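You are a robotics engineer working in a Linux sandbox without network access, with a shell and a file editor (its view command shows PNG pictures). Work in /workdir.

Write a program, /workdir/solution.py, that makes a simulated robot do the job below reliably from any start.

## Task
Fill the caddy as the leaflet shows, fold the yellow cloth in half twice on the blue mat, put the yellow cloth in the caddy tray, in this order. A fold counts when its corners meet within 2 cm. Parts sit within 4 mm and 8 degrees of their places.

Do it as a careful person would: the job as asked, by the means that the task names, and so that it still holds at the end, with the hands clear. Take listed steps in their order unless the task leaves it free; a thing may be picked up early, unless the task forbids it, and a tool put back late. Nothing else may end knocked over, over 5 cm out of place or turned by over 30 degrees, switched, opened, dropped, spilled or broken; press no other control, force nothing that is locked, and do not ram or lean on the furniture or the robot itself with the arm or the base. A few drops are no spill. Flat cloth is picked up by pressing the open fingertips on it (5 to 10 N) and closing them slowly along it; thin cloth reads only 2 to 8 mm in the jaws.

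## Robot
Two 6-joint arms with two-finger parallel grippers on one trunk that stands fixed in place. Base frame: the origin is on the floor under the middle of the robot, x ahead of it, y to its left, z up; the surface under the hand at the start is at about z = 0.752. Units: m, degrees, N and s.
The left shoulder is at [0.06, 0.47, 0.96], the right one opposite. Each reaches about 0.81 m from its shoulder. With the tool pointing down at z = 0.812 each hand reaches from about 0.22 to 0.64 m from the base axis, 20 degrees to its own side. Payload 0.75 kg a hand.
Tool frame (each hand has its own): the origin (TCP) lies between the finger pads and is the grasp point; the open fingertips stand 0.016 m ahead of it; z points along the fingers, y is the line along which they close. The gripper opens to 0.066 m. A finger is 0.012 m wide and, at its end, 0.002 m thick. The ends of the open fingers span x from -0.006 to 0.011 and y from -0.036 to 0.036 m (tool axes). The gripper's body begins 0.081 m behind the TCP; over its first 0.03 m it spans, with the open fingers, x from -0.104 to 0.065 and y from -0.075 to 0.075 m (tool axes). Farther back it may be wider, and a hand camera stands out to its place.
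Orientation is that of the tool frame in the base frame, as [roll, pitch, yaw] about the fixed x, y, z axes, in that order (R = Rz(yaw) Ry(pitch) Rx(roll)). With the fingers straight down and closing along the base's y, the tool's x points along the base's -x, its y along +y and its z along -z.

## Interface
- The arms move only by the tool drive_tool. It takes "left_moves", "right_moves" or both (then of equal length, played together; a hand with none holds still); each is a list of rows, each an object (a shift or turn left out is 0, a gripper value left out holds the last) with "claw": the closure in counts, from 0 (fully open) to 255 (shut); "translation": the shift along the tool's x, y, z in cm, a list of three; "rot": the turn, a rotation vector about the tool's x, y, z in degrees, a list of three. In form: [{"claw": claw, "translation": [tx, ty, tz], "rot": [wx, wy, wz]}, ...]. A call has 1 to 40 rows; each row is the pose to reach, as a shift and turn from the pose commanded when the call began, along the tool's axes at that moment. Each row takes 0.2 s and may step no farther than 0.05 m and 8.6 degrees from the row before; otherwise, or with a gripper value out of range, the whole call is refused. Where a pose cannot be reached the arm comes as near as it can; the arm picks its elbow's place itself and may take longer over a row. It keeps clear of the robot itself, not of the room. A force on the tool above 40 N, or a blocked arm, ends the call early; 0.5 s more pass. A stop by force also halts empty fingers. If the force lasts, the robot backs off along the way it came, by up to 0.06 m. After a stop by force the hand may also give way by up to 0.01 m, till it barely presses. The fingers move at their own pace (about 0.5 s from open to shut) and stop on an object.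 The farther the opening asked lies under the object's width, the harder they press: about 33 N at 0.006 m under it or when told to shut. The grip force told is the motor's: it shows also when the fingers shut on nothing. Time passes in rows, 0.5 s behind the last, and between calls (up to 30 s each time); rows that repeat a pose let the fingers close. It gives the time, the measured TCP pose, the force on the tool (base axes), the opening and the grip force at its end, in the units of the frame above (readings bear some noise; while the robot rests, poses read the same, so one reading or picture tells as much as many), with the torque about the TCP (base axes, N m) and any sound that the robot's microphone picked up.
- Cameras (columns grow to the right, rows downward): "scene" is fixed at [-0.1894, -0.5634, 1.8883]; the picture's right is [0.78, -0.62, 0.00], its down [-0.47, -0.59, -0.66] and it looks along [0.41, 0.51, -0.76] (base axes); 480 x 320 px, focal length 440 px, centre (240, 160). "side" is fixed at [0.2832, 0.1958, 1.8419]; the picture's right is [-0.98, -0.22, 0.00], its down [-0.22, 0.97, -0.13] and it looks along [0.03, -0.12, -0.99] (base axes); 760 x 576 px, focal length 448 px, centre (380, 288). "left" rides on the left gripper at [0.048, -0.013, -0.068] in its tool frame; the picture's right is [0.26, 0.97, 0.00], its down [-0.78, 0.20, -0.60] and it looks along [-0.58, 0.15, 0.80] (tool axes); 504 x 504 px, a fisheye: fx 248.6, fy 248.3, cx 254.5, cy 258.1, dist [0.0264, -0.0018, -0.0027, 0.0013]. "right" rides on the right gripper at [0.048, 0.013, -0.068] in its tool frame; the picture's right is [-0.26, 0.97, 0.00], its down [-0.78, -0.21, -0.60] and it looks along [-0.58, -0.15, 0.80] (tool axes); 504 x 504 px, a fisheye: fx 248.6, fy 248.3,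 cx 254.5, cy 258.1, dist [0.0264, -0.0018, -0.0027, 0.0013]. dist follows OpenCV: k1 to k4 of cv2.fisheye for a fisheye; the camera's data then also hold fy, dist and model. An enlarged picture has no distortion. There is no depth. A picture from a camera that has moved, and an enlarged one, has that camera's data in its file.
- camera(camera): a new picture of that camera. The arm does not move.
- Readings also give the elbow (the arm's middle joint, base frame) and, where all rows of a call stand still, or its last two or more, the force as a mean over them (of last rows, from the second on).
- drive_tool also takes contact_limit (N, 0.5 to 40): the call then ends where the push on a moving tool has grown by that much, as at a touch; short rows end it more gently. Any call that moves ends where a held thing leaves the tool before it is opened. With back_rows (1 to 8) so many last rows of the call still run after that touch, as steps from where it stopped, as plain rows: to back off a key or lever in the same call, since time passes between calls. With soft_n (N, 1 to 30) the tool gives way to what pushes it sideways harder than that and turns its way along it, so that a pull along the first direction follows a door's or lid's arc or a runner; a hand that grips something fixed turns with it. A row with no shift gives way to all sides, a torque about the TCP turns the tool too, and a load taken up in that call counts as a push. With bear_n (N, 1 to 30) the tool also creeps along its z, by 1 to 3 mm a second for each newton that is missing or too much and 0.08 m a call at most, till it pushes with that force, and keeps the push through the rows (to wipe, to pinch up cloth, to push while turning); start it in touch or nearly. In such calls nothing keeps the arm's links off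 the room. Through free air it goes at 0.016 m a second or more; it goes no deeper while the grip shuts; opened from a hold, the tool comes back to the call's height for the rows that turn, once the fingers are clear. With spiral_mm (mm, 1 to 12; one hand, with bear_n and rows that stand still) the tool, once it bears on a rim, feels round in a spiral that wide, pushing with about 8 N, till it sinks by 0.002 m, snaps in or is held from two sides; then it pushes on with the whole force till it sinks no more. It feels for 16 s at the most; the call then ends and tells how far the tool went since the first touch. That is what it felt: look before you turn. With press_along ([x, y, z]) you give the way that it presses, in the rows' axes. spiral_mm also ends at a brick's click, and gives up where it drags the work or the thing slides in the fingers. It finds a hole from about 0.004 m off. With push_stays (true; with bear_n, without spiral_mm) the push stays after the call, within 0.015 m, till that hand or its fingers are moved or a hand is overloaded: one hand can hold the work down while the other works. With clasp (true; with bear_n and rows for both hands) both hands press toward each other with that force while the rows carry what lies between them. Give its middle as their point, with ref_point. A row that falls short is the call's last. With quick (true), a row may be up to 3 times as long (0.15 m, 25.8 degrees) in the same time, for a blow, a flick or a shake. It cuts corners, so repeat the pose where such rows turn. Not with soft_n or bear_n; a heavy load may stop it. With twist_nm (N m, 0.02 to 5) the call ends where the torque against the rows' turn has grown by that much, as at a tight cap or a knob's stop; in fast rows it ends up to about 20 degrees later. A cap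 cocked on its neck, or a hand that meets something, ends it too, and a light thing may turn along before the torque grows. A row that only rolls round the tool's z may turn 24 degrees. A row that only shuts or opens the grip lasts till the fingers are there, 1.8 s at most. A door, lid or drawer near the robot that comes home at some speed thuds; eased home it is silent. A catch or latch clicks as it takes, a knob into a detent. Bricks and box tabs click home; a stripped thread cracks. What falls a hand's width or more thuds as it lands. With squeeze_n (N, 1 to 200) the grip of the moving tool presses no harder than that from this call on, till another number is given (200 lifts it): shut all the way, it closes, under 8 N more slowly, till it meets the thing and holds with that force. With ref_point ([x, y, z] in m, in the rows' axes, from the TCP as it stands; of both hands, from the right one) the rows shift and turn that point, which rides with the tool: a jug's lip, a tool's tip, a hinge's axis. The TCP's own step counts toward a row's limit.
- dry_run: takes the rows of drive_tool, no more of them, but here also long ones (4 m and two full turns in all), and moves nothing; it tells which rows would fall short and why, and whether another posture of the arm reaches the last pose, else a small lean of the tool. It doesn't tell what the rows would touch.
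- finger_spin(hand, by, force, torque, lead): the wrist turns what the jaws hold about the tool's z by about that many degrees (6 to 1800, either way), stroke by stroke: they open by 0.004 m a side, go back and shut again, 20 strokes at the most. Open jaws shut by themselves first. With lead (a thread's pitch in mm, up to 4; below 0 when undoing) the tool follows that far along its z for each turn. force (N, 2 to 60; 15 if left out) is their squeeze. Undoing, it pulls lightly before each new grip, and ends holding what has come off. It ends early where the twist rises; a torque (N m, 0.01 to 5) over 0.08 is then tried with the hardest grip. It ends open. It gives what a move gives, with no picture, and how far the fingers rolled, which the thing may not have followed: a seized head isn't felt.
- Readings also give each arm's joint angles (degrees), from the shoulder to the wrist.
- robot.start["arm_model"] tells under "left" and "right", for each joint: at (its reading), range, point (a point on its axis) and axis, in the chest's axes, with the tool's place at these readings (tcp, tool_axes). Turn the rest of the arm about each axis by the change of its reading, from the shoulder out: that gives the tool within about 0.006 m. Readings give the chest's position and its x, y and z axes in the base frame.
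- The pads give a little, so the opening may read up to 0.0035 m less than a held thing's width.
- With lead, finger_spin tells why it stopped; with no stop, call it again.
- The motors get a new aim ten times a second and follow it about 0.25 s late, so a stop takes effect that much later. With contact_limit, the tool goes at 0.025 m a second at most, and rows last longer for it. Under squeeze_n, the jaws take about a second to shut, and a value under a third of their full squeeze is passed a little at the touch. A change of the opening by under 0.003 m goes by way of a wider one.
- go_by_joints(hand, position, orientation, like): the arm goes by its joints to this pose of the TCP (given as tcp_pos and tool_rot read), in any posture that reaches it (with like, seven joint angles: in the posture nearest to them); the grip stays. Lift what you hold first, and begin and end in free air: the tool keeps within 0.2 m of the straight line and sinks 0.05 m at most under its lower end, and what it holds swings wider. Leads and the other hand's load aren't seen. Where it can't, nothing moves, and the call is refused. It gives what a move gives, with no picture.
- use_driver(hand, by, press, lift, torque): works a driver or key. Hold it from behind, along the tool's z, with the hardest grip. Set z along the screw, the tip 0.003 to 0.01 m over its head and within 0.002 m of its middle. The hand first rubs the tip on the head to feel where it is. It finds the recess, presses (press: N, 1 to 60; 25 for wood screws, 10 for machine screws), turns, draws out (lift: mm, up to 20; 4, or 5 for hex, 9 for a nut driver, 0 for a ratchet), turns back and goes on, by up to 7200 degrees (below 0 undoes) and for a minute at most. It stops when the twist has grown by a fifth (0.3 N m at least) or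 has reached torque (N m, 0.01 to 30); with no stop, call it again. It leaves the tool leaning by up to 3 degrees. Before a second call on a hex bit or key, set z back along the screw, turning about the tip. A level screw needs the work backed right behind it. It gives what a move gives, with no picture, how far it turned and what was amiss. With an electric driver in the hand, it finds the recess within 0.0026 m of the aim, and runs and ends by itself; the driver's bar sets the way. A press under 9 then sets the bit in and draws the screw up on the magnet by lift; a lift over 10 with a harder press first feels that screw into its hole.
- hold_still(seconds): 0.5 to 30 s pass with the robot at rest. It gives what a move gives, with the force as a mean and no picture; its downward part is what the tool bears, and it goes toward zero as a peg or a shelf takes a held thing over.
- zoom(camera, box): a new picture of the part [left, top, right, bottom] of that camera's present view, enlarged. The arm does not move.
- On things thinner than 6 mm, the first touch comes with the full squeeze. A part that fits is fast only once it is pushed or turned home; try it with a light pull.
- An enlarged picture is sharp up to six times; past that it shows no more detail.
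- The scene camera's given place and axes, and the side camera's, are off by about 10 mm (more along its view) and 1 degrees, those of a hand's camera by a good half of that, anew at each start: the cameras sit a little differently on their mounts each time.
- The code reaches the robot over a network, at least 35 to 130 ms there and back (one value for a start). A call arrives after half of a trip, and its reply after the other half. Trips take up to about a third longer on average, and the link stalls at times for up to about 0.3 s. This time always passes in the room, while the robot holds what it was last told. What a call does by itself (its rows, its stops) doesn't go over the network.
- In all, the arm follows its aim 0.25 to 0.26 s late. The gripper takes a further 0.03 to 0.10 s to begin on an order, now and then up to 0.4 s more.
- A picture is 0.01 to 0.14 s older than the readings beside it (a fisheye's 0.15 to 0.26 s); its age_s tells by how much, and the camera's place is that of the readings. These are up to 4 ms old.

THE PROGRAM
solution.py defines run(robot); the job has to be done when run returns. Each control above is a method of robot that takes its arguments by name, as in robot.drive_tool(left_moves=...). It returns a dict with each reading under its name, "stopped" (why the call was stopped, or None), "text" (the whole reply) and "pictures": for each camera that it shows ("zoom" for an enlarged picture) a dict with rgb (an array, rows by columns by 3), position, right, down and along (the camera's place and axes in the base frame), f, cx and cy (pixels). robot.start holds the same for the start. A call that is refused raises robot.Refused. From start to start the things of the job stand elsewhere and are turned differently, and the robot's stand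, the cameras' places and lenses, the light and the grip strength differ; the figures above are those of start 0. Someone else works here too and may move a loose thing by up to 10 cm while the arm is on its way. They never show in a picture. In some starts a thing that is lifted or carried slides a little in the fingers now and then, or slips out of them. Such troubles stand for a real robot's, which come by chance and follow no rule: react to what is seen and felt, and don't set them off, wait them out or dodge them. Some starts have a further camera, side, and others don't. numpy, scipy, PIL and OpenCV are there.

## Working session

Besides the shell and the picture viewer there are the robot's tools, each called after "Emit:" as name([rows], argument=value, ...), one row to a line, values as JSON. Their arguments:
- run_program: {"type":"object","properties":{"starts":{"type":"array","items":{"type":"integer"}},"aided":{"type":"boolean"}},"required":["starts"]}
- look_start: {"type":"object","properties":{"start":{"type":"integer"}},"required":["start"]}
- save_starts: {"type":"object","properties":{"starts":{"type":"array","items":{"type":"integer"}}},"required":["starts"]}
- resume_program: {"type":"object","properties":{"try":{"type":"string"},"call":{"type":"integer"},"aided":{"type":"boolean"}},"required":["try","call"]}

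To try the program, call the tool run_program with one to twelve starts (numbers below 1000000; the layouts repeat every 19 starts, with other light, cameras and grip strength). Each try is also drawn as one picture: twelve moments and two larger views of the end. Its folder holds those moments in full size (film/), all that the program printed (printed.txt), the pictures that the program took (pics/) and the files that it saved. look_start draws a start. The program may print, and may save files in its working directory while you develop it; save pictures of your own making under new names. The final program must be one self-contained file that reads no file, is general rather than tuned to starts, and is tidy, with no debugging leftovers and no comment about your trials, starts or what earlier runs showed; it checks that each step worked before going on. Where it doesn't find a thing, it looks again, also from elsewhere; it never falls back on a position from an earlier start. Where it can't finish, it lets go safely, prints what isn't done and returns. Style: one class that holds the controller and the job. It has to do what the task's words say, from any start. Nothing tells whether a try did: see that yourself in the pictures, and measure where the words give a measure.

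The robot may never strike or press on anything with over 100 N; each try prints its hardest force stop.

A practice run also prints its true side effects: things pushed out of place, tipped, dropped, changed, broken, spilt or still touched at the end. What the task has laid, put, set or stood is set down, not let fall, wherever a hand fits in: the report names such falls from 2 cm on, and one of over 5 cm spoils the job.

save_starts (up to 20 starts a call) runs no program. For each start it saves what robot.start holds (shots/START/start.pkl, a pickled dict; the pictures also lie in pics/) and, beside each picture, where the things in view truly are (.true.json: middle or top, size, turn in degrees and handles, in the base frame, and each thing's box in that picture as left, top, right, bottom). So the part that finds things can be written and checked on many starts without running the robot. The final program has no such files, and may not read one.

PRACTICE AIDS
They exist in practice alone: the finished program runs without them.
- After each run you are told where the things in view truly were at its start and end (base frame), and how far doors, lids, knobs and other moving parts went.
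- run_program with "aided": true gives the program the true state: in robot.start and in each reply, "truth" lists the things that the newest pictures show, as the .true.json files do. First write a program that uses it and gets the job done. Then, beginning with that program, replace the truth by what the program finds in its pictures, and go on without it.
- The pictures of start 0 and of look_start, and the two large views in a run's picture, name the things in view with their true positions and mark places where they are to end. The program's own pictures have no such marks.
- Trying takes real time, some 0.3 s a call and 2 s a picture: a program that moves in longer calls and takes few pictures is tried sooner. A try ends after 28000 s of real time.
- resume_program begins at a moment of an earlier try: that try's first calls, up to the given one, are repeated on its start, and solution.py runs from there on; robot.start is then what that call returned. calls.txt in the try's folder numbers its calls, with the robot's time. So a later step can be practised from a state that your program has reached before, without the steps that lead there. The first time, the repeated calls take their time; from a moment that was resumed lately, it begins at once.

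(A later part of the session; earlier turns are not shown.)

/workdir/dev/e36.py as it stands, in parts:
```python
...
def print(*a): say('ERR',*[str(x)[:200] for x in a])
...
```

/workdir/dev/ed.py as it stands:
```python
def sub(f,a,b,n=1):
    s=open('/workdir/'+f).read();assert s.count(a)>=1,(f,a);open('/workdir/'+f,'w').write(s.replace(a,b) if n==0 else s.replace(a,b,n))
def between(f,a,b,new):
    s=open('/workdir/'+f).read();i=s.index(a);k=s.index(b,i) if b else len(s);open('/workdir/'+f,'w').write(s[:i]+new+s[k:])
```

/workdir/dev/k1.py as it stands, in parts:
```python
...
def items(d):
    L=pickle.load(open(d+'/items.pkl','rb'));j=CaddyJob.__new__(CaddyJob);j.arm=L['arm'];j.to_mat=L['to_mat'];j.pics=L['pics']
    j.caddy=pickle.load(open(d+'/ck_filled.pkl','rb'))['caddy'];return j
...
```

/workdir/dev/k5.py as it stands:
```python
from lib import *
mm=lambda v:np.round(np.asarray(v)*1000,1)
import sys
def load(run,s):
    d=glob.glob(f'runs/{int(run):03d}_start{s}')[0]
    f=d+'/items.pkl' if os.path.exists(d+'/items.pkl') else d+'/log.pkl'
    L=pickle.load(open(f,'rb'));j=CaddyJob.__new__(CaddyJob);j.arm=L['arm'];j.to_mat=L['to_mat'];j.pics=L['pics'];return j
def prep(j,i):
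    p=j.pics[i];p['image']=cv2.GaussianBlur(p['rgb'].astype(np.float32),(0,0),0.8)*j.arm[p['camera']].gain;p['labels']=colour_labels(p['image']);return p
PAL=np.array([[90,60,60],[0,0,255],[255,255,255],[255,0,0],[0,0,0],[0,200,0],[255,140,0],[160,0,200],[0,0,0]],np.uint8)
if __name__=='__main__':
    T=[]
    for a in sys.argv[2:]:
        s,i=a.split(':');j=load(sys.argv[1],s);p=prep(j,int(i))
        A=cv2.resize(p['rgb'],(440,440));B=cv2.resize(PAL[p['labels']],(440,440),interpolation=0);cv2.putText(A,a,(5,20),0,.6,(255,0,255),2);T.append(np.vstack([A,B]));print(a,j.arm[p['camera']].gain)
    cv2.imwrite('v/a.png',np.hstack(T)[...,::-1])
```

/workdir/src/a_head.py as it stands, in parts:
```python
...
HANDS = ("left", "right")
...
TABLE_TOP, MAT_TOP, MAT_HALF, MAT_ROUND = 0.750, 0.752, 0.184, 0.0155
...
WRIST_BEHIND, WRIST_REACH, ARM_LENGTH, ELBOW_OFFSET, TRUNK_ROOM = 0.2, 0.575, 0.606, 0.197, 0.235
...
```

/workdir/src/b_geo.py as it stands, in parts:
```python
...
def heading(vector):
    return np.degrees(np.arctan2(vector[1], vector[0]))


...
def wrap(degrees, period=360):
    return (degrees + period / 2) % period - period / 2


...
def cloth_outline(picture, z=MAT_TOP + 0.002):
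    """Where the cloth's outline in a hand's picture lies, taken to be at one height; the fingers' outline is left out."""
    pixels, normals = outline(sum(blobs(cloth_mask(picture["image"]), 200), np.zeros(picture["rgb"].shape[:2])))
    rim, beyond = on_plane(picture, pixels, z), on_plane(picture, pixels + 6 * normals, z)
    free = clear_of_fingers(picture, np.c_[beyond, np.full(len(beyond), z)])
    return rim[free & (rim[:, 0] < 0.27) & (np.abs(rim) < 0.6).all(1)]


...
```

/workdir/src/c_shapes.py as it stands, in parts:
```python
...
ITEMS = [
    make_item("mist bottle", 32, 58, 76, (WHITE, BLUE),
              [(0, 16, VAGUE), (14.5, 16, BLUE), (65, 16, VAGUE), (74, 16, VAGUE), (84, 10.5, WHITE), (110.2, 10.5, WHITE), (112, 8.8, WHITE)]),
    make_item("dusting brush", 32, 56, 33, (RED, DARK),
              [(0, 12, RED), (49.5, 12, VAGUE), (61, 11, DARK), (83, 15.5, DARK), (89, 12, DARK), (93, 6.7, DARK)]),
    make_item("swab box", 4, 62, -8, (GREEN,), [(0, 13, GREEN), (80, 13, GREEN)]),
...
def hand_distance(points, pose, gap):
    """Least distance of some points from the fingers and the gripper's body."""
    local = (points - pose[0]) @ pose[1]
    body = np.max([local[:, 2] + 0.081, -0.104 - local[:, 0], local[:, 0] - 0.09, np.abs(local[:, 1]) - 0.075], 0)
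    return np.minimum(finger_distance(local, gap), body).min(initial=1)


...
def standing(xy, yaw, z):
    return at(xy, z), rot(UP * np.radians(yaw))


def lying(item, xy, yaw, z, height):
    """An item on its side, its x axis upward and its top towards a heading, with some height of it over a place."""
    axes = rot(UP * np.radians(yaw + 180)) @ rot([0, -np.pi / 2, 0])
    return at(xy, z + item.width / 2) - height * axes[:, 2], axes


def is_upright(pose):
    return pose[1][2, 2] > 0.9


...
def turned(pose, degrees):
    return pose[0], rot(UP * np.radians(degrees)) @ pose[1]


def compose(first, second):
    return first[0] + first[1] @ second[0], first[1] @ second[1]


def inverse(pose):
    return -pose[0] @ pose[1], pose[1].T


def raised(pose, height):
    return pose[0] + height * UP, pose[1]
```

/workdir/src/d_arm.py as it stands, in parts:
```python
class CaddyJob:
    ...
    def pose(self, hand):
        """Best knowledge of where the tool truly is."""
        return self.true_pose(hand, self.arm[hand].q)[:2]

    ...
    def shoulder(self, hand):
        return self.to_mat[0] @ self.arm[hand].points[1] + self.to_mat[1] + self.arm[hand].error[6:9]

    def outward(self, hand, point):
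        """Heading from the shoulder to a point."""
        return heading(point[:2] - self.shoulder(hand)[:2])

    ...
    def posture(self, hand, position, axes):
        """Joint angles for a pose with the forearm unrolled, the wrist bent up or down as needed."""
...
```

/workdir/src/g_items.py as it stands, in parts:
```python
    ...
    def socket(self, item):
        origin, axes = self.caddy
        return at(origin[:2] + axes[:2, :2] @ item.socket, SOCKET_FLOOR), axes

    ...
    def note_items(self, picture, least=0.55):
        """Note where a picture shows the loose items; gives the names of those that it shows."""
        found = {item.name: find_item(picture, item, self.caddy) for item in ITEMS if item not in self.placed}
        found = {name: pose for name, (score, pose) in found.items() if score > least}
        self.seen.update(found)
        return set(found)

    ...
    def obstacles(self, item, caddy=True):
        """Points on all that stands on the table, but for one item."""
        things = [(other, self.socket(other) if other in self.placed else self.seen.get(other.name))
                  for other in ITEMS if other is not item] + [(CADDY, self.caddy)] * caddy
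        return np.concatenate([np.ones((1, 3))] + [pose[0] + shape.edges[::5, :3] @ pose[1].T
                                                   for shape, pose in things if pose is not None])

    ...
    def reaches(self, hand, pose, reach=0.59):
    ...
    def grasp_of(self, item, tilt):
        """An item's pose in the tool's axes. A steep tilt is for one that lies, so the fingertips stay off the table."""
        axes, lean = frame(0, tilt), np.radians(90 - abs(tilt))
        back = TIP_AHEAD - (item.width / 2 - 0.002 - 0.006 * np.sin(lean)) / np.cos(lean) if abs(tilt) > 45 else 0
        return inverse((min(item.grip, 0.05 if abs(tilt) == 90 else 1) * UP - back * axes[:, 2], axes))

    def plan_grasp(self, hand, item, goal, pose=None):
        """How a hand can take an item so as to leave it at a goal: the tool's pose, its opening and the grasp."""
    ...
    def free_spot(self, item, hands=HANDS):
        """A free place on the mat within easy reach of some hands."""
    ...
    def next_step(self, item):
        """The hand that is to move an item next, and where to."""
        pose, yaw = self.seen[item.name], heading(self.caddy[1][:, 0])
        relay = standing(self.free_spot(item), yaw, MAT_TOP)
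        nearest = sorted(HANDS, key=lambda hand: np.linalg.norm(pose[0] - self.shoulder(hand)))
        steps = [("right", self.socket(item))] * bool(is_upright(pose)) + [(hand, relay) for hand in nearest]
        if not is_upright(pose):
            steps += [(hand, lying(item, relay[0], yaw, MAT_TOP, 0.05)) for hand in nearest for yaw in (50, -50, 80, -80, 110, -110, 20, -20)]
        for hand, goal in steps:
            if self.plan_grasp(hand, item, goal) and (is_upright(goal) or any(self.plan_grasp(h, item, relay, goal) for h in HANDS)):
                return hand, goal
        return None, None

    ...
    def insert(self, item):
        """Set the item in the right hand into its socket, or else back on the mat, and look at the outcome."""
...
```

```bash
cd /workdir && cat dev/k7.py; cat dev/lib.py; python3 dev/k5.py 46 246:31; sed -n 1,60p src/c_shapes.py
```

```text
from k5 import *
import time
for s in (229,233,231):
  j=load(45,s);j.caddy=standing(np.array([-0.038,-0.3092]),0,TABLE_TOP);j.heap=np.zeros((0,3));j.balked=[];base=j.to_mat[1].copy()
  for shift in ([0,0],[0.05,0.05],[0.05,-0.05],[-0.05,0.05],[-0.05,-0.05])[:5 if s==229 else 1]:
    j.to_mat=(j.to_mat[0],base+at(shift,0))
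    for it in (ITEMS[0],ITEMS[3]):
      j.placed=ITEMS[:ITEMS.index(it)];row=[];t=time.time()
      for yaw in range(0,360,45):
        j.seen={it.name:lying(it,np.array([-0.13,-0.04]),yaw,MAT_TOP,0.05)};h,g=j.next_step(it)
        row.append('%s%s'%(h and h[0],'' if g is None else 'U' if is_upright(g) else int(round(heading(g[1][:,2])))))
      print(s,shift,it.name,row,'%.1fs'%((time.time()-t)/8),flush=True)
j=load(45,231);cad=standing(np.array([-0.0365,-0.309]),-0.24,TABLE_TOP)
for i in (7,8,15,22):
    sc,pose=find_item(prep(j,i),ITEMS[0],cad);print(i,sc,mm(pose[0]),is_upright(pose))
import sys,glob,pickle,os
sys.path.insert(0,'/workdir/dev')
from mont import mont
exec(''.join(open(f).read() for f in sorted(glob.glob('/workdir/src/*.py'))))
np.set_printoptions(precision=2,suppress=True,linewidth=200)
def last(s): return sorted(glob.glob(f'/workdir/runs/*_start{s}'))[-1]
def load(d):
    if isinstance(d,int): d=last(d)
    L=pickle.load(open(d+'/log.pkl','rb'))
    for p in L['pics']: p['image']=cv2.GaussianBlur(p['rgb'].astype(np.float32),(0,0),0.8)
    for h,k in(('right',2),('left',4)):
        if not hasattr(L['arm'][h],'gain'): p=L['pics'][k];L['arm'][h].gain=MAT_COLOUR/np.median(p['image'][mat_mask(p['image'])],0)
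    for p in L['pics']:
        if p['camera'] in HANDS: p['image']*=L['arm'][p['camera']].gain;p['labels']=colour_labels(p['image'])
    j=CaddyJob.__new__(CaddyJob);j.arm=L['arm'];j.to_mat=L['to_mat'];j.pics=L['pics'];j.truth=L['truth']
    return j
def bgr(p,g=0.8): return np.ascontiguousarray((255*(p['rgb'][...,::-1]/255.)**g).astype('uint8'))

NAMES=['screen mist bottle','dusting brush','swab box','lens pen','dropper bottle']
def draw(p,shape,pose,im=None,k=1,col=(0,255,255),floor=0):
    if im is None: im=cv2.resize(bgr(p),None,fx=k,fy=k,interpolation=cv2.INTER_CUBIC)
    for u in project(p,contour(p,shape,pose,floor)[0]): cv2.circle(im,tuple(np.rint(((u+.5)*k-.5)*8).astype(int)),8,col,-1,cv2.LINE_AA,3)
    return im
PAL=np.array([[128,128,128],[255,100,0],[255,255,255],[0,0,255],[0,0,0],[0,200,0],[0,140,255],[200,0,160]],np.uint8)
246:31 [1.06 1.07 1.05]
# Colours once the mat has been given its known one: ranges of hue, saturation and brightness.
MAT_COLOUR = np.array([55, 80, 105], np.float32)
BLUE, WHITE, RED, DARK, GREEN, ORANGE, PURPLE, VAGUE = range(1, 9)
COLOURS = {DARK: (-180, 180, 0, 0.36, 0, 72), WHITE: (-180, 180, 0, 0.155, 112, 999),
           BLUE: (-163, -135, 0.56, 1, 50, 999), RED: (-18, 12, 0.42, 1, 40, 999), GREEN: (115, 170, 0.33, 1, 35, 999),
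           ORANGE: (12, 33, 0.56, 1, 70, 999), PURPLE: (-115, -55, 0.2, 1, 40, 999)}


def colour_labels(image):
    hue, saturation, brightness = np.moveaxis(cv2.cvtColor(image, cv2.COLOR_RGB2HSV), -1, 0)
    labels = np.zeros(hue.shape, np.uint8)
    for colour, limits in COLOURS.items():
        labels[np.all([(value >= limits[2 * k]) & (value <= limits[2 * k + 1])
                       for k, value in enumerate((wrap(hue), saturation, brightness))], 0)] = colour
    return labels


def label_at(picture, points):
    pixels = np.rint(project(picture, points)).astype(int)
    rows, columns = picture["labels"].shape
    return picture["labels"][np.clip(pixels[..., 1], 0, rows - 1), np.clip(pixels[..., 0], 0, columns - 1)]


def solid(sides, profile, shift=(0, 0), stretch=(1, 1)):
    """Points on the edges of a turned or square body; its profile is rows of height, radius (mm) and colour.

    Each row of the result is a point, its piece of edge, the normals of its own and of the next face,
    and the colours of these two.
    """
    angles = (np.arange(sides + 1) + 0.5) * 2 * np.pi / sides
    ring = np.c_[np.cos(angles), np.sin(angles)] / np.cos(np.pi / sides) * stretch
    grid = np.array([np.c_[ring * r + shift, np.full(sides + 1, z)] for z, r, _ in profile]) / 1000
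    normals = unit(np.cross(grid[1:, 1:] - grid[:-1, :-1], grid[1:, :-1] - grid[:-1, 1:]))
    rows = []
    for k, j in np.ndindex(normals.shape[:2]):
        corners = [grid[k, j], grid[k, j + 1], grid[k + 1, j + 1], grid[k + 1, j], grid[k, j]]
        others = [(max(k - 1, 0), j), (k, (j + 1) % sides), (min(k + 1, len(normals) - 1), j), (k, j - 1)]
        for a, b, other in zip(corners, corners[1:], others):
            count = int(np.ceil(np.linalg.norm(b - a) / 0.003))
            rows += [np.r_[a + (n + 0.5) / count * (b - a), (b - a) / count, normals[k, j], normals[other],
                           profile[k][2], profile[other[0]][2]] for n in range(count)]
    return np.array(rows)


def make_item(name, sides, grip, socket, key, profile):
    """An item with the height of its grip, the place of its socket along the bar (mm) and its telling colours."""
    profile = [(0, 0, profile[0][2])] + profile + [(profile[-1][0], 0, profile[-1][2])]
    heights, radii, colours = np.array(profile).T / [[1000], [1000], [1]]
    return SimpleNamespace(
        name=name, square=sides == 4, edges=solid(sides, profile), heights=heights, radii=radii,
        faded=0.009, height=heights[-1], radius=radii.max(), width=2 * radii[1], grip=grip / 1000, socket=np.array([0.1, socket / 1000]),
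        keys={c: np.mean(heights[np.nonzero(colours == c)[0][[0, -1]] + [0, colours[-1] != c]]) for c in key})


# The kit in the leaflet's order. The sockets lie in that order along the bar, from its left end.
ITEMS = [
    make_item("mist bottle", 32, 58, 76, (WHITE, BLUE),
              [(0, 16, VAGUE), (14.5, 16, BLUE), (65, 16, VAGUE), (74, 16, VAGUE), (84, 10.5, WHITE), (110.2, 10.5, WHITE), (112, 8.8, WHITE)]),
    make_item("dusting brush", 32, 56, 33, (RED, DARK),
              [(0, 12, RED), (49.5, 12, VAGUE), (61, 11, DARK), (83, 15.5, DARK), (89, 12, DARK), (93, 6.7, DARK)]),
```

View /workdir/v/a.png

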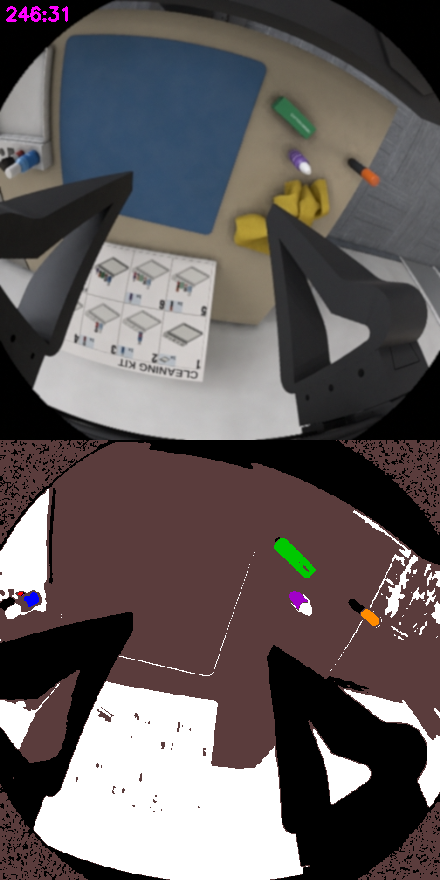

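```bash
cd /workdir && cat > dev/k8.py <<'E'
from k5 import *
import time
j=load(46,246);j.caddy=standing(np.array([-0.0365,-0.311]),0,TABLE_TOP);j.balked=[];j.placed=ITEMS[:2];j.seen={}
p=prep(j,31);print(j.note_items(p));j.heap=np.pad(cloth_outline(p, 0.765)[::4], ((0, 0), (0, 1)), constant_values=0.79)
for k,v in j.seen.items(): print(k,mm(v[0]),v[1][:,2])
print(j.shoulder('left'),j.shoulder('right'),j.to_mat[1])
it=ITEMS[2];pose=j.seen[it.name]
for P in (pose,(pose[0]+it.height*pose[1][:,2],pose[1]*[1,-1,-1])):
  for tilt in (55,-50,-90,90):
    grasp=j.grasp_of(it,tilt);first=(P[0],P[1]*[-1,-1,1]) if tilt>45 else P
    hold=compose(first,inverse(grasp));tw=abs(wrap(heading(hold[1][:,1])-90-j.outward('left',P[0])))
    wr=hold[0]-WRIST_BEHIND*hold[1][:,2]
    try: q=np.degrees(j.posture('left',*hold)).round()
    except Exception as e: q=e
    print(tilt,'twist',round(tw),j.reaches('left',hold),'trunk',np.linalg.norm((wr-j.to_mat[1])[:2]).round(3),q,'room',round(hand_distance(j.obstacles(it),hold,2*it.radius+0.009),4))
print(j.next_step(it))
E
cd dev && python3 k8.py; cd ..; sed -n 60,75p src/c_shapes.py; grep -n "def lying" -A8 src/*.py; grep -n "def hand_distance" -B22 -A16 src/*.py
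```

```text
              [(0, 12, RED), (49.5, 12, VAGUE), (61, 11, DARK), (83, 15.5, DARK), (89, 12, DARK), (93, 6.7, DARK)]),
    make_item("swab box", 4, 62, -8, (GREEN,), [(0, 13, GREEN), (80, 13, GREEN)]),
    make_item("lens pen", 32, 66, -45, (ORANGE,), [(0, 10, DARK), (58, 10, ORANGE), (90, 9.8, ORANGE), (92, 8, ORANGE)]),
    make_item("dropper bottle", 32, 54, -80, (PURPLE, WHITE),
              [(0, 11.5, PURPLE), (56, 11.5, PURPLE), (62.5, 7.9, WHITE), (72.7, 7.9, WHITE), (86, 4, WHITE)]),
]

BAR_TOP, BAR_FRONT, SOCKET_FLOOR = 0.784, 0.072, 0.754
TRAY_MIDDLE, CADDY_HALF = np.array([-0.028, 0]), np.array([0.128, 0.1])
CADDY = SimpleNamespace(heights=[0], radii=[0], faded=0, edges=np.concatenate(
    [solid(4, [(2, 1, WHITE), (34, 1, WHITE), (34, 0, WHITE)], (100, 0), (28, 100)),
     solid(4, [(2, 100, WHITE), (17, 100, WHITE), (17, 95, WHITE)], (-28, 0))]
    + [solid(4 if item.square else 32, [(34, half + 1, WHITE), (34, half, WHITE), (33, half, WHITE)], 1000 * item.socket)
       for item in ITEMS for half in [1000 * item.radii[1] + 1.5]]))


src/c_shapes.py:220:def lying(item, xy, yaw, z, height):
src/c_shapes.py-221-    """An item on its side, its x axis upward and its top towards a heading, with some height of it over a place."""
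src/c_shapes.py-222-    axes = rot(UP * np.radians(yaw + 180)) @ rot([0, -np.pi / 2, 0])
src/c_shapes.py-223-    return at(xy, z + item.width / 2) - height * axes[:, 2], axes
src/c_shapes.py-224-
src/c_shapes.py-225-
src/c_shapes.py-226-def is_upright(pose):
src/c_shapes.py-227-    return pose[1][2, 2] > 0.9
src/c_shapes.py-228-
src/c_shapes.py-60-              [(0, 12, RED), (49.5, 12, VAGUE), (61, 11, DARK), (83, 15.5, DARK), (89, 12, DARK), (93, 6.7, DARK)]),
src/c_shapes.py-61-    make_item("swab box", 4, 62, -8, (GREEN,), [(0, 13, GREEN), (80, 13, GREEN)]),
src/c_shapes.py-62-    make_item("lens pen", 32, 66, -45, (ORANGE,), [(0, 10, DARK), (58, 10, ORANGE), (90, 9.8, ORANGE), (92, 8, ORANGE)]),
src/c_shapes.py-63-    make_item("dropper bottle", 32, 54, -80, (PURPLE, WHITE),
src/c_shapes.py-64-              [(0, 11.5, PURPLE), (56, 11.5, PURPLE), (62.5, 7.9, WHITE), (72.7, 7.9, WHITE), (86, 4, WHITE)]),
src/c_shapes.py-65-]
src/c_shapes.py-66-
src/c_shapes.py-67-BAR_TOP, BAR_FRONT, SOCKET_FLOOR = 0.784, 0.072, 0.754
src/c_shapes.py-68-TRAY_MIDDLE, CADDY_HALF = np.array([-0.028, 0]), np.array([0.128, 0.1])
src/c_shapes.py-69-CADDY = SimpleNamespace(heights=[0], radii=[0], faded=0, edges=np.concatenate(
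src/c_shapes.py-70-    [solid(4, [(2, 1, WHITE), (34, 1, WHITE), (34, 0, WHITE)], (100, 0), (28, 100)),
src/c_shapes.py-71-     solid(4, [(2, 100, WHITE), (17, 100, WHITE), (17, 95, WHITE)], (-28, 0))]
src/c_shapes.py-72-    + [solid(4 if item.square else 32, [(34, half + 1, WHITE), (34, half, WHITE), (33, half, WHITE)], 1000 * item.socket)
src/c_shapes.py-73-       for item in ITEMS for half in [1000 * item.radii[1] + 1.5]]))
src/c_shapes.py-74-
src/c_shapes.py-75-
src/c_shapes.py-76-def finger_distance(points, gap):
src/c_shapes.py-77-    """Rough distance from the fingers of points given in the tool's axes."""
src/c_shapes.py-78-    x, y, back = points[..., 0], np.abs(points[..., 1]) - gap / 2, TIP_AHEAD - points[..., 2]
src/c_shapes.py-79-    return np.max([-back, -0.004 - 0.17 * back - x, x - TIP_CORNER - 0.35 * back, -y, y - 0.003 - 0.32 * back], 0)
src/c_shapes.py-80-
src/c_shapes.py-81-
src/c_shapes.py:82:def hand_distance(points, pose, gap):
src/c_shapes.py-83-    """Least distance of some points from the fingers and the gripper's body."""
src/c_shapes.py-84-    local = (points - pose[0]) @ pose[1]
src/c_shapes.py-85-    body = np.max([local[:, 2] + 0.081, -0.104 - local[:, 0], local[:, 0] - 0.09, np.abs(local[:, 1]) - 0.075], 0)
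src/c_shapes.py-86-    return np.minimum(finger_distance(local, gap), body).min(initial=1)
src/c_shapes.py-87-
src/c_shapes.py-88-
src/c_shapes.py-89-def hands_apart(first, second):
src/c_shapes.py-90-    """The room between two hands at given poses, each taken as a cluster of balls."""
src/c_shapes.py-91-    balls = np.array([[0, 0, -40], [0, -45, -110], [0, 45, -110], [-75, 0, -120], [-35, 0, -120], [40, 0, -90],
src/c_shapes.py-92-                      [0, 0, -150], [0, 0, -200]]) / 1000
src/c_shapes.py-93-    one, other = (position + balls @ axes.T for position, axes in (first, second))
src/c_shapes.py-94-    return np.linalg.norm(one[:, None] - other, axis=-1).min() - 0.066
src/c_shapes.py-95-
src/c_shapes.py-96-
src/c_shapes.py-97-def clear_of_fingers(picture, points):
src/c_shapes.py-98-    """Which points the fingers do not hide from their hand's camera."""Traceback (most recent call last):
  File "/workdir/dev/k8.py", line 3, in <module>
    j=load(46,246);j.caddy=standing(np.array([-0.0365,-0.311]),0,TABLE_TOP);j.balked=[];j.placed=ITEMS[:2];j.seen={}
  File "/workdir/dev/k5.py", line 5, in load
    d=glob.glob(f'runs/{int(run):03d}_start{s}')[0]
      ~~~~~~~~~~~~~~~~~~~~~~~~~~~~~~~~~~~~~~~~~~^^^
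IndexError: list index out of range
```

```bash
cd /workdir && python3 dev/k8.py
```

```text
{'swab box', 'lens pen', 'dropper bottle'}
swab box [-98.9 290.2 763. ] [-0.37 -0.93  0.  ]
lens pen [-80.2 410.1 750. ] [0. 0. 1.]
dropper bottle [-48.1 284.5 750. ] [0. 0. 1.]
[-0.36  0.38  0.96] [-0.35 -0.56  0.96] [-0.41 -0.1   0.  ]
55 twist 93 True trunk 0.333 [ 54.  27. 127. -40.  52. -27.] room 0.0536
-50 twist 87 False trunk 0.32 [ 56.  30. 125. -42.  58. 156.] room 0.0447
-90 twist 87 True trunk 0.453 [ 30.  16. 136.  -3.  28. 100.] room 0.013
90 twist 93 True trunk 0.453 [ 30.  15. 137.  -2.  27. -81.] room 0.013
55 twist 104 True trunk 0.598 [  0.  25. 132.  42.  47.  32.] room -0.0445
-50 twist 76 False trunk 0.612 [  -2.   27.  131.   45.   52. -153.] room -0.0427
-90 twist 76 True trunk 0.472 [ 26.  15. 138.  -2.  26. -85.] room 0.0046
90 twist 104 True trunk 0.472 [ 26.  16. 137.  -3.  28.  96.] room 0.013
(None, None)
```

```bash
cd /workdir && cat >> dev/k8.py <<'E'
relay=standing(j.free_spot(it),0,MAT_TOP);print('relay',mm(relay[0]))
for tilt in(55,-50):
  grasp=j.grasp_of(it,tilt)
  for turn in range(0,360,45):
    hold=compose(turned(relay,turn),inverse(grasp));tw=abs(wrap(heading(hold[1][:,1])-90-j.outward('left',relay[0])))
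    wr=hold[0]-WRIST_BEHIND*hold[1][:,2]
    try: q=np.degrees(j.posture('left',*hold)).round()
    except Exception as e: q=str(e)[:20]
    print(tilt,turn,'twist',round(tw),j.reaches('left',hold),j.reaches('left',raised(hold,0.05),0.595),'trunk',np.linalg.norm((wr-j.to_mat[1])[:2]).round(3),'sh',np.linalg.norm(wr-j.shoulder('left')).round(3),q,'room',round(hand_distance(j.obstacles(it),hold,2*it.radius+0.009),4))
E
python3 dev/k8.py | tail -17; sed -n 1,140p src/d_arm.py
```

```text
relay [-140.  -90.  752.]
55 0 twist 65 False False trunk 0.105 sh 0.474 [ 85.  44.  87. -68.  63. 125.] room 0.0947
55 45 twist 110 False False trunk 0.19 sh 0.599 the left hand cannot room 0.0178
55 90 twist 155 False False trunk 0.318 sh 0.677 the left hand cannot room 0.0179
55 135 twist 160 False False trunk 0.409 sh 0.681 the left hand cannot room 0.0037
55 180 twist 115 False False trunk 0.444 sh 0.61 the left hand cannot room 0.046
55 225 twist 70 True True trunk 0.414 sh 0.488 [  47.   46.   84.   61.   67. -122.] room 0.0802
55 270 twist 25 False False trunk 0.327 sh 0.373 [ 55.  32. 115. -65. -33.  38.] room 0.0749
55 315 twist 20 False False trunk 0.201 sh 0.365 [ 75.  31. 116.  52. -31. -31.] room 0.0911
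-50 0 twist 65 False False trunk 0.433 sh 0.603 the left hand cannot room 0.046
-50 45 twist 110 True True trunk 0.405 sh 0.488 [48. 45. 83. 55. 64. 63.] room 0.09
-50 90 twist 155 True True trunk 0.321 sh 0.381 [ 56.  31. 113. 101.  26.  52.] room 0.1136
-50 135 twist 160 False False trunk 0.202 sh 0.374 [  74.   30.  115. -117.   22.  -42.] room 0.0907
-50 180 twist 115 False False trunk 0.116 sh 0.475 [ 83.  42.  88. -63.  59. -59.] room 0.0991
-50 225 twist 70 False False trunk 0.192 sh 0.592 [ 80.  68.  36. -43. 105. -55.] room 0.0205
-50 270 twist 25 False False trunk 0.312 sh 0.666 the left hand cannot room 0.0172
-50 315 twist 20 False False trunk 0.4 sh 0.67 the left hand cannot room 0.0089

class CaddyJob:
    """The controller of the two arms and the job that it does with them."""

    def __init__(self, robot):
        self.robot = robot
        self.now = robot.start
        self.to_mat = (np.eye(3), np.zeros(3))
        self.arm = {hand: self.new_arm(hand) for hand in HANDS}
        self.seen, self.placed, self.balked, self.caddy, self.grasp = {}, [], [], None, None
        self.heap, self.cloth_at = np.zeros((0, 3)), np.array([0.05, 0.3])
        self.take(robot.start)

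    # Arm model

    def new_arm(self, hand):
        model, chest = self.now["arm_model"][hand], np.array(self.now["chest position"])
        position, axes = self.reading(hand)
        camera = self.now["pictures"][hand]
        eye = axes.T @ (camera["position"] - position)
        angles = np.radians(model["at"])[JOINTS]
        return SimpleNamespace(
            zero=angles, axes=unit(np.array(model["axis"])[JOINTS]),
            points=np.array(model["point"])[JOINTS] + chest, tcp=np.array(model["tcp"]) + chest,
            frame=Rotation.from_matrix(np.transpose(model["tool_axes"])).as_matrix(),
            limits=np.radians(model["range"])[JOINTS], q=angles, slack=np.zeros(6),
            error=ERROR_MEAN.copy(), doubt=np.diag(ERROR_SPREAD ** 2),
            view=camera, gain=np.float32(1), eye_read=eye, eye=eye, eye_axes=axes.T @ self.camera_axes(camera))

    @staticmethod
    def camera_axes(picture):
        return Rotation.from_matrix(np.stack([picture[k] for k in ("right", "down", "along")], 1)).as_matrix()

    def reading(self, hand):
        axes = Rotation.from_euler("xyz", self.now[hand + "_tool_rot"], degrees=True).as_matrix()
        return np.array(self.now[hand + "_tcp_pos"]), axes

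    def forward(self, hand, q):
        """Tool position, axes and Jacobian in the base frame, as the motors would read them."""
        arm = self.arm[hand]
        turn, shift = np.eye(3), np.zeros(3)
        axes, points = np.zeros((6, 3)), np.zeros((6, 3))
        for k in range(6):
            axes[k], points[k] = turn @ arm.axes[k], turn @ arm.points[k] + shift
            step = rot(axes[k] * (q[k] - arm.zero[k]))
            turn, shift = step @ turn, step @ (shift - points[k]) + points[k]
        position = turn @ arm.tcp + shift
        return position, turn @ arm.frame, np.r_[np.cross(axes, position - points).T, axes.T]

    def expected(self, hand, q):
        """Pose without errors in the mat's frame, its Jacobian, and how the error terms move it."""
        position, axes, jacobian = self.forward(hand, q)
        turn, shift = self.to_mat
        lever, axes, none = turn @ (position - self.arm[hand].points[1]), turn @ axes, np.zeros((3, 3))
        jacobian = np.r_[turn @ jacobian[:3], turn @ jacobian[3:]]
        terms = np.c_[jacobian, np.r_[np.eye(3), none], np.r_[np.cross(np.eye(3), lever).T, np.eye(3)][:, :2],
                      np.r_[axes, none], np.r_[none, axes][:, :2],
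                      np.r_[unit((lever - WRIST_BEHIND * axes[:, 2])[:2]), np.zeros(4)]]
        return turn @ position + shift, axes, jacobian, terms

    def true_pose(self, hand, q):
        position, axes, jacobian, terms = self.expected(hand, q)
        twist = terms @ self.arm[hand].error
        return position + twist[:3], rot(twist[3:]) @ axes, jacobian

    def pose(self, hand):
        """Best knowledge of where the tool truly is."""
        return self.true_pose(hand, self.arm[hand].q)[:2]

    @staticmethod
    def solve(model, position, axes, q):
        """Joint angles at which a model takes a pose, and by how much it misses."""
        for _ in range(25):
            here, held, jacobian = model(q)
            miss = np.r_[position - here, turn_of(axes @ held.T)]
            if np.abs(miss).max() < 3e-5:
                break
            q = q + np.clip(np.linalg.solve(jacobian.T @ jacobian + 1e-5 * np.eye(6), jacobian.T @ miss), -0.4, 0.4)
        return q, np.abs(miss).max()

    def shoulder(self, hand):
        return self.to_mat[0] @ self.arm[hand].points[1] + self.to_mat[1] + self.arm[hand].error[6:9]

    def outward(self, hand, point):
        """Heading from the shoulder to a point."""
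        return heading(point[:2] - self.shoulder(hand)[:2])

    def reach(self, hand, point):
        """Level distance from the shoulder to a point."""
        return np.linalg.norm(point[:2] - self.shoulder(hand)[:2])

    def lean(self, hand, point, toward=None, most=60):
        """The least tilt towards a heading with which the tool reaches a point, or None."""
        toward = self.outward(hand, point) if toward is None else toward
        for tilt in range(0, most + 1):
            if np.linalg.norm(point - WRIST_BEHIND * frame(toward, tilt)[:, 2] - self.shoulder(hand)) < WRIST_REACH:
                return tilt
        return None

    def note(self, hand, position, axes, guess):
        """Follow a new reading of the tool's pose."""
        self.arm[hand].q = self.solve(lambda q: self.forward(hand, q), position, axes, guess)[0]

    def take(self, reply):
        self.now = reply
        for hand in HANDS:
            self.note(hand, *self.reading(hand), np.radians(reply[hand + "_joint angles"])[JOINTS])

    def gap(self, hand):
        return self.now[hand + "_finger_gap"]

    # Motion

    def aim(self, hand, q, slack):
        """The pose to command so that the joints come to rest at q against sag and friction."""
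        position, axes, _ = self.forward(hand, q)
        stretch = np.linalg.norm((position - 0.12 * axes[:, 2] - self.arm[hand].points[1])[:2]) - 0.45
        sag = np.radians([0, -1.1 - 3.5 * stretch, -0.3, 0, -0.2, 0])
        return self.forward(hand, q + sag + slack)[:2]

    def joint_path(self, hand, poses, q=None):
        """Joint angles for each of a row of true poses."""
        arm = self.arm[hand]
        path = [arm.q if q is None else q]
        for position, axes in poses:
            q, miss = self.solve(lambda angles: self.true_pose(hand, angles), position, axes, path[-1])
            if miss > 0.002 or (q < arm.limits[:, 0] + 0.02).any() or (q > arm.limits[:, 1] - 0.02).any():
                raise RuntimeError(f"the {hand} hand cannot reach {np.round(position, 3)}")
            path.append(q)
        return path[1:]

    def spaced(self, paths, pace):
        """Poses along straight lines through the hands' way points, one per row, eased at the ends."""
        points = {hand: [self.pose(hand)] + list(path) for hand, path in paths.items()}
        costs = np.max([[max(np.linalg.norm(b[0] - a[0]) / pace,
                             np.degrees(np.linalg.norm(turn_of(b[1] @ a[1].T))) / min(6.5, 220 * pace), 1e-6)
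                         for a, b in zip(path, path[1:])] for path in points.values()], 0)
        weights = np.ones(int(costs.sum()) + 2)
        weights[[0, -1]] = 0.5
        marks = np.interp(np.cumsum(weights) / weights.sum() * costs.sum(), np.r_[0, np.cumsum(costs)],
```

```bash
cd /workdir && python3 - <<'E'
import sys;sys.path.insert(0,'dev')
from ed import sub
sub('src/g_items.py','''        steps = [("right", self.socket(item))] * bool(is_upright(pose)) + [(hand, relay) for hand in nearest]
        if not is_upright(pose):
            steps += [(hand, lying(item, relay[0], yaw, MAT_TOP, 0.05)) for hand in nearest for yaw in (50, -50, 80, -80, 110, -110, 20, -20)]
        for hand, goal in steps:
            if self.plan_grasp(hand, item, goal) and (is_upright(goal) or any(self.plan_grasp(h, item, relay, goal) for h in HANDS)):
                return hand, goal
''','''        stands = [(hand, turned(relay, turn)) for turn in (0, 45, 22, 68)[:4 if item.square else 1] for hand in nearest]
        lays = [(hand, lying(item, relay[0], turn, MAT_TOP, 0.05)) for hand in nearest for turn in (50, -50, 80, -80, 110, -110, 20, -20)]
        for hand, goal in [("right", self.socket(item))] + stands if is_upright(pose) else stands + lays:
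            if self.plan_grasp(hand, item, goal) and (is_upright(goal) or any(self.plan_grasp(h, item, to, goal) for h, to in stands)):
                return hand, goal
''')
E
python3 dev/k8.py | sed -n 14p; cat dev/d4.py; python3 dev/d4.py 46 grip2
```

```text
('left', (array([-0.14, -0.09,  0.75]), array([[ 0.71, -0.71,  0.  ],
from lib import *
import re
ims=[];lab=[]
for d in sorted(glob.glob(f'runs/{int(sys.argv[1]):03d}_*')):
    T=open(d+'/out.txt').read();M=list(re.finditer(r'peek %s -> 0 p(\d+)'%sys.argv[2],T))
    if not M: continue
    L=pickle.load(open(d+'/log.pkl','rb'))
    for m in M:
        p=L['pics'][int(m[1])];ims.append(bgr(p,0.7));lab.append('%s %.1f'%(d[-3:],1000*p['gap']))
mont(ims,5,'v/a.png',size=(300,300),labels=lab)
```

View /workdir/v/a.png

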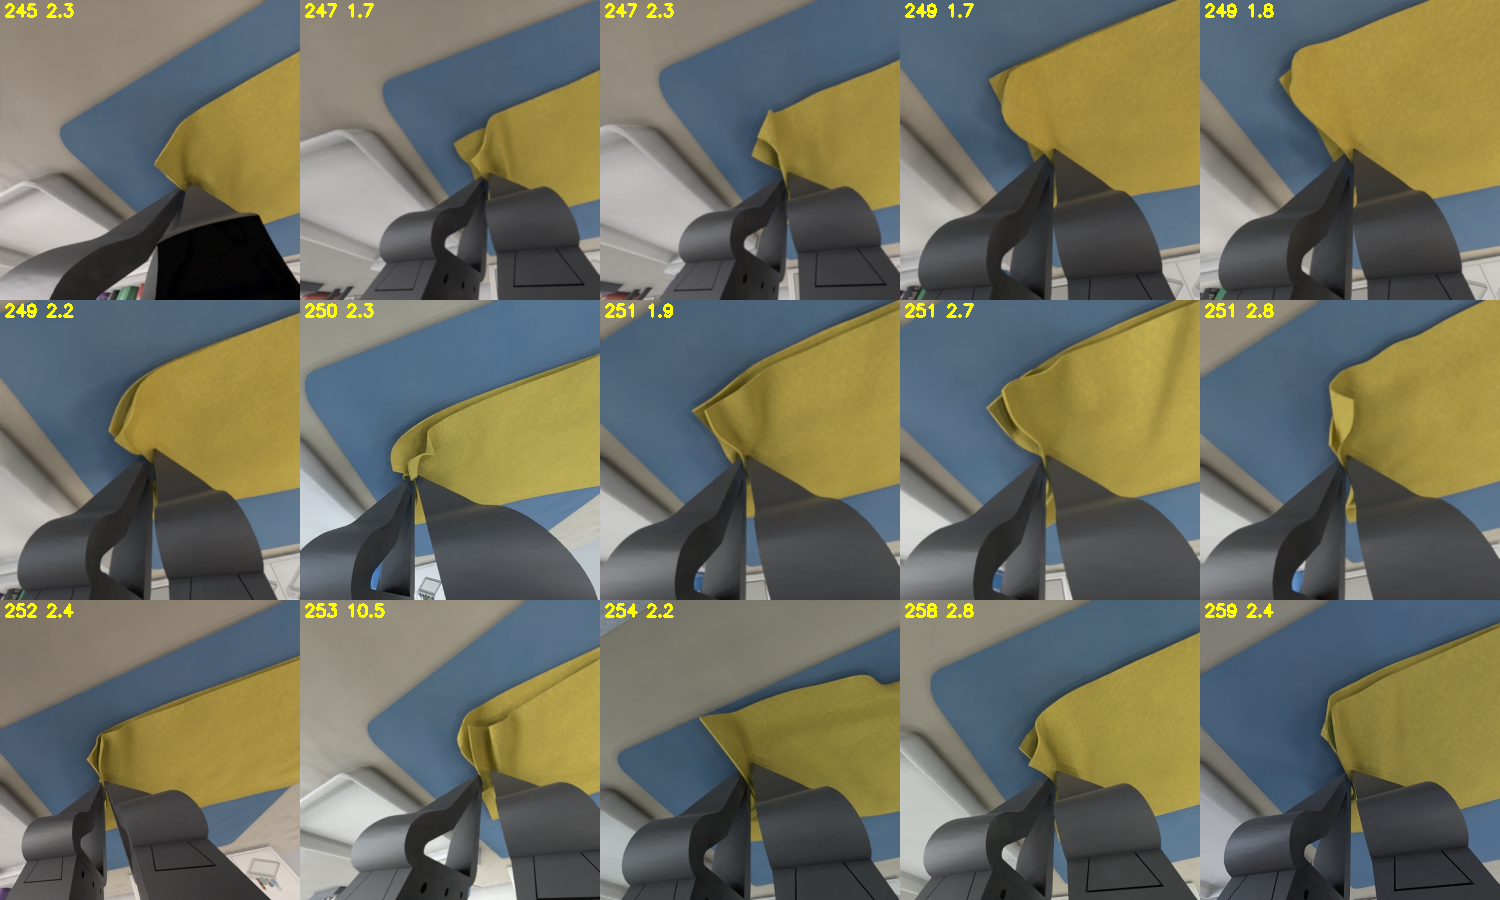

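```bash
cd /workdir; grep -v "look \|survey\|next_step" runs/046_start254/out.txt | sed -n '/VARIANT/,$p' | cut -c1-230 | head -50; grep -n "def flaw" -A8 src/*.py; grep -n "^def layer_corners" -A32 src/*.py;  grep -n "^def creased" -A22 src/*.py; grep -n "^def tip_near" -A24 src/*.py
```

```text
VARIANT 254 /workdir/runs/046_start254 two 0.036 (25, 20) (0, 0) (45, 35) (0, 35) four 0.018 0.004
  cloth start [[-11, 375, 759], [32, 309, 751], [171, 253, 751], [167, 432, 751]] d [79, 219, 187, 150, 183, 179] 0.28 0.811
 392.9 scoop left -> (True, [-8.0, 302.0], 28, 'tilt', 3, 0.0025, 32.4, 'slip', [0], (0.024,)) p1
  cloth draw_out [[-240, 64, 751], [-86, 69, 762], [74, 168, 757], [-8, 241, 751]] d [154, 331, 292, 188, 189, 110] 0.55 0.79
 417.0 scoop left -> (True, [-8.0, 239.0], -101, 'tilt', 2, 0.002, 12.3, 'slip', [4], (0.024,)) p4
 425.1 hanging_length -> 400 p5
 448.6 scoop right -> (True, [-153.0, -11.0], -26, 'tilt', 2, 0.0024, 13.0, 'slip', [8], (0.024,)) p7
 455.5 stretch -> (340, 339) p7
 487.6 scoop left -> (True, [-80.0, 54.0], -12, 'tilt', 2, 0.0018, 20.1, 'slip', [5], (0.024,)) p9
  cloth draw_out [[-79, -21, 754], [73, -126, 753], [-156, -13, 760], [-68, 167, 763]] d [185, 78, 188, 256, 325, 200] 0.39 0.787
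  cloth spread [[-79, -21, 754], [73, -126, 753], [-156, -13, 760], [-68, 167, 763]] d [185, 78, 188, 256, 325, 200] 0.39 0.787
 515.5 scoop left -> (True, [-66.0, 169.0], -47, 'tilt', 2, 0.0021, 13.9, 'slip', [3], (0.024,)) p12
 533.4 scoop right -> (True, [-150.0, -12.0], 11, 'tilt', 2, 0.0019, 13.5, 'slip', [4], (0.024,)) p13
 538.8 stretch -> (272, 262) p13
 554.5 fold_once -> (False, [([-7, 117], 42), ([-127, -82], 116)], 'held', [135, 114], [5.3, 3.2]) p15
  cloth fold_once [[-17, -15, 753], [-124, -84, 755], [-43, -84, 754], [19, 167, 762]] d [127, 74, 186, 81, 289, 259] 0.45 0.778
 578.5 scoop left -> (True, [-93.0, 67.0], -46, 'tilt', 2, 0.0019, 33.0, 'slip', [4], (0.024,)) p17
 597.0 scoop right -> (True, [-78.0, -40.0], 39, 'tilt', 4, 0.0019, 32.3, 'slip', [0], (0.024,)) p19
 602.6 stretch -> (252, 257) p19
 617.3 fold_once -> (False, [([18, 190], 72), ([21, -91], 57)], 'held', [122, 172], [11.0, 1.8]) p21
  cloth fold_once [[40, 196, 758], [10, 41, 754], [-15, -11, 774], [-66, -6, 757]] d [158, 215, 228, 61, 89, 54] 0.32 0.789
 639.4 scoop left -> (True, [39.0, 188.0], -72, 'tilt', 2, 0.0013, 33.1, 'slip', [1], (0.024,)) p24
 647.3 hanging_length -> 385 p25
 669.5 scoop right -> (True, [-90.0, -53.0], -1, 'tilt', 2, 0.0014, 33.0, 'slip', [3], (0.024,)) p27
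 676.4 stretch -> (325, 324) p27
 708.2 scoop left -> (True, [-91.0, 46.0], 0, 'tilt', 2, 0.0026, 22.3, 'slip', [5], (0.024,)) p29
  cloth draw_out [[-120, 200, 785], [-155, -31, 770], [72, -129, 761], [-130, -29, 753]] d [234, 382, 231, 247, 30, 226] 0.39 0.785
  cloth spread [[-120, 200, 785], [-155, -31, 770], [72, -129, 761], [-130, -29, 753]] d [234, 382, 231, 247, 30, 226] 0.39 0.785
 736.1 scoop left -> (True, [-134.0, 188.0], -31, 'tilt', 2, 0.002, 32.8, 'slip', [5], (0.024,)) p32
 752.5 scoop right -> (True, [-163.0, -11.0], 29, 'tilt', 2, 0.002, 13.0, 'slip', [2], (0.024,)) p33
 758.0 stretch -> (249, 254) p33
 772.6 fold_once -> (False, [([-136, 159], 130), ([-139, -120], 108)], 'held', [101, 125], [5.2, 0.8]) p35
  cloth fold_once [[66, 165, 753], [53, -112, 756], [-141, -121, 756], [-136, 161, 753]] d [277, 353, 202, 194, 332, 282] 0.67 0.771
 795.3 scoop left -> (True, [-135.0, 160.0], -40, 'tilt', 2, 0.0023, 14.4, 'slip', [6], (0.024,)) p37
 809.3 scoop right -> (True, [-139.0, -120.0], 44, 'tilt', 1, 0.0019, 9.4, 'slip', [3], (0.024,)) p38
 815.7 stretch -> (272, 266) p38
  cloth _lay [[-141, 178, 760], [-149, -104, 758], [13, -121, 864], [11, 149, 859]] d [282, 352, 184, 194, 316, 270] 0.57 0.871
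 834.6 fold_once -> (True, [([-143, 175], 99), ([-151, -103], 113)], 'held', [113, 102], [0.2, 0.3]) p40
  cloth fold_once [[-143, 179, 758], [-151, -109, 753], [-178, -105, 758], [-145, 162, 753]] d [288, 286, 18, 28, 271, 269] 0.5 0.775
 845.8 peek whole1 -> 0 p42
REL one L (-2,-17,-5) R (-27,4,5)
 848.5 shots one -> 0 p44
SEEN l [0, 0] 6
 848.5 even_corner left -> 5 p44
REL one L (-2,-17,-5) R (-27,4,5)
 854.7 shots one -> 0 p46
SEEN r [22, 3] 20
 868.1 stroke right -> [-21, 3] p46
REL one L (-3,-17,-4) R (-49,13,3)
 873.3 shots one -> 0 p48
src/b_geo.py:174:def flaw(tips):
src/b_geo.py-175-    """How far two tips are from being flat corners at the ends of one side; under 1 they look perfect."""
src/b_geo.py-176-    return max(abs(np.linalg.norm(tips[0].xy - tips[1].xy) - SEEN_SIDE) / 0.016, *(abs(tip.angle - 107) / 28 for tip in tips))
src/b_geo.py-177-
src/b_geo.py-178-
src/b_geo.py-179-def four_corners(rim):
src/b_geo.py-180-    """The corners of an outline that is roughly a rectangle: near left, near right, far right and far left."""
src/b_geo.py-181-    turn = wrap(cv2.minAreaRect(rim.astype(np.float32))[2], 90)
src/b_geo.py-182-    return np.array([rim[np.argmax(rim @ along(turn + way))] for way in (135, -135, -45, 45)])
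src/b_geo.py:203:def layer_corners(picture, corner, outs, z):
src/b_geo.py-204-    """Where the folded cloth's outline and its top layer have their corners, and how askew the top layer's edges run."""
src/b_geo.py-205-    sides = [layer_edges(picture, corner, outs[k], -outs[1 - k], z) for k in range(2)]
src/b_geo.py-206-
src/b_geo.py-207-    def edge(layer, k, distance):
src/b_geo.py-208-        way, edges = sides[k]
src/b_geo.py-209-        return np.median(edges[layer, np.abs(way - np.clip(distance - offsets[layer, 1 - k], 0, 0.06)) < 0.011])
src/b_geo.py-210-
src/b_geo.py-211-    offsets = np.full((2, 2), -0.015)
src/b_geo.py-212-    for _, layer, k in np.ndindex(3, 2, 2):
src/b_geo.py-213-        offsets[layer, k] = edge(layer, k, 0.013)
src/b_geo.py-214-    return *(corner + offsets @ outs), max(abs(edge(1, k, 0.04) - offsets[1, k]) for k in range(2))
src/b_geo.py-215-
src/b_geo.py-216-
src/b_geo.py-217-def creased(picture, corners, z):
src/b_geo.py-218-    """Whether a turned-back corner or a pleat casts a shadow on the middle of the folded cloth."""
src/b_geo.py-219-    steps = np.linspace(0.19, 0.81, 180)[:, None]
src/b_geo.py-220-    near, far = (corners[a] + steps * (corners[b] - corners[a]) for a, b in ((0, 1), (3, 2)))
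src/b_geo.py-221-    xy = near + steps[:, None] * (far - near)
src/b_geo.py-222-    image = sample(picture["image"], project(picture, np.dstack([xy, np.full(xy.shape[:2], z)])))
src/b_geo.py-223-    return (ndimage.gaussian_gradient_magnitude(np.log(image[..., :2].sum(2) + 5), 1.5) > 0.06).sum() > 150
src/b_geo.py-224-
src/b_geo.py:217:def creased(picture, corners, z):
src/b_geo.py-218-    """Whether a turned-back corner or a pleat casts a shadow on the middle of the folded cloth."""
src/b_geo.py-219-    steps = np.linspace(0.19, 0.81, 180)[:, None]
src/b_geo.py-220-    near, far = (corners[a] + steps * (corners[b] - corners[a]) for a, b in ((0, 1), (3, 2)))
src/b_geo.py-221-    xy = near + steps[:, None] * (far - near)
src/b_geo.py-222-    image = sample(picture["image"], project(picture, np.dstack([xy, np.full(xy.shape[:2], z)])))
src/b_geo.py-223-    return (ndimage.gaussian_gradient_magnitude(np.log(image[..., :2].sum(2) + 5), 1.5) > 0.06).sum() > 150
src/b_geo.py-224-
src/b_geo.py:163:def tip_near(picture, xy, away, radius=0.07):
src/b_geo.py-164-    """The cloth's farthest tip in some direction round a place: where it is, the way into the cloth, and its angle."""
src/b_geo.py-165-    rim = cloth_outline(picture)
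src/b_geo.py-166-    rim = rim[np.linalg.norm(rim - xy, axis=1) < radius]
src/b_geo.py-167-    if not len(rim):
src/b_geo.py-168-        raise RuntimeError("the cloth is not where it was")
src/b_geo.py-169-    tip, around = rim[np.argmax(rim @ away)], disc(0.035)
src/b_geo.py-170-    covered = on_cloth(picture, tip + around)
src/b_geo.py-171-    return SimpleNamespace(xy=tip, inward=unit(around[covered].sum(0)), angle=360 * covered.mean())
src/b_geo.py-172-
src/b_geo.py-173-
src/b_geo.py-174-def flaw(tips):
src/b_geo.py-175-    """How far two tips are from being flat corners at the ends of one side; under 1 they look perfect."""
src/b_geo.py-176-    return max(abs(np.linalg.norm(tips[0].xy - tips[1].xy) - SEEN_SIDE) / 0.016, *(abs(tip.angle - 107) / 28 for tip in tips))
src/b_geo.py-177-
src/b_geo.py-178-
src/b_geo.py-179-def four_corners(rim):
src/b_geo.py-180-    """The corners of an outline that is roughly a rectangle: near left, near right, far right and far left."""
src/b_geo.py-181-    turn = wrap(cv2.minAreaRect(rim.astype(np.float32))[2], 90)
src/b_geo.py-182-    return np.array([rim[np.argmax(rim @ along(turn + way))] for way in (135, -135, -45, 45)])
src/b_geo.py-183-
src/b_geo.py-184-
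src/b_geo.py-185-def misshape(rim, corners):
src/b_geo.py-186-    """How far an outline strays from the straight sides between its corners."""
src/b_geo.py-187-    return np.percentile([abs(cv2.pointPolygonTest(corners.astype(np.float32), (float(x), float(y)), True))
```

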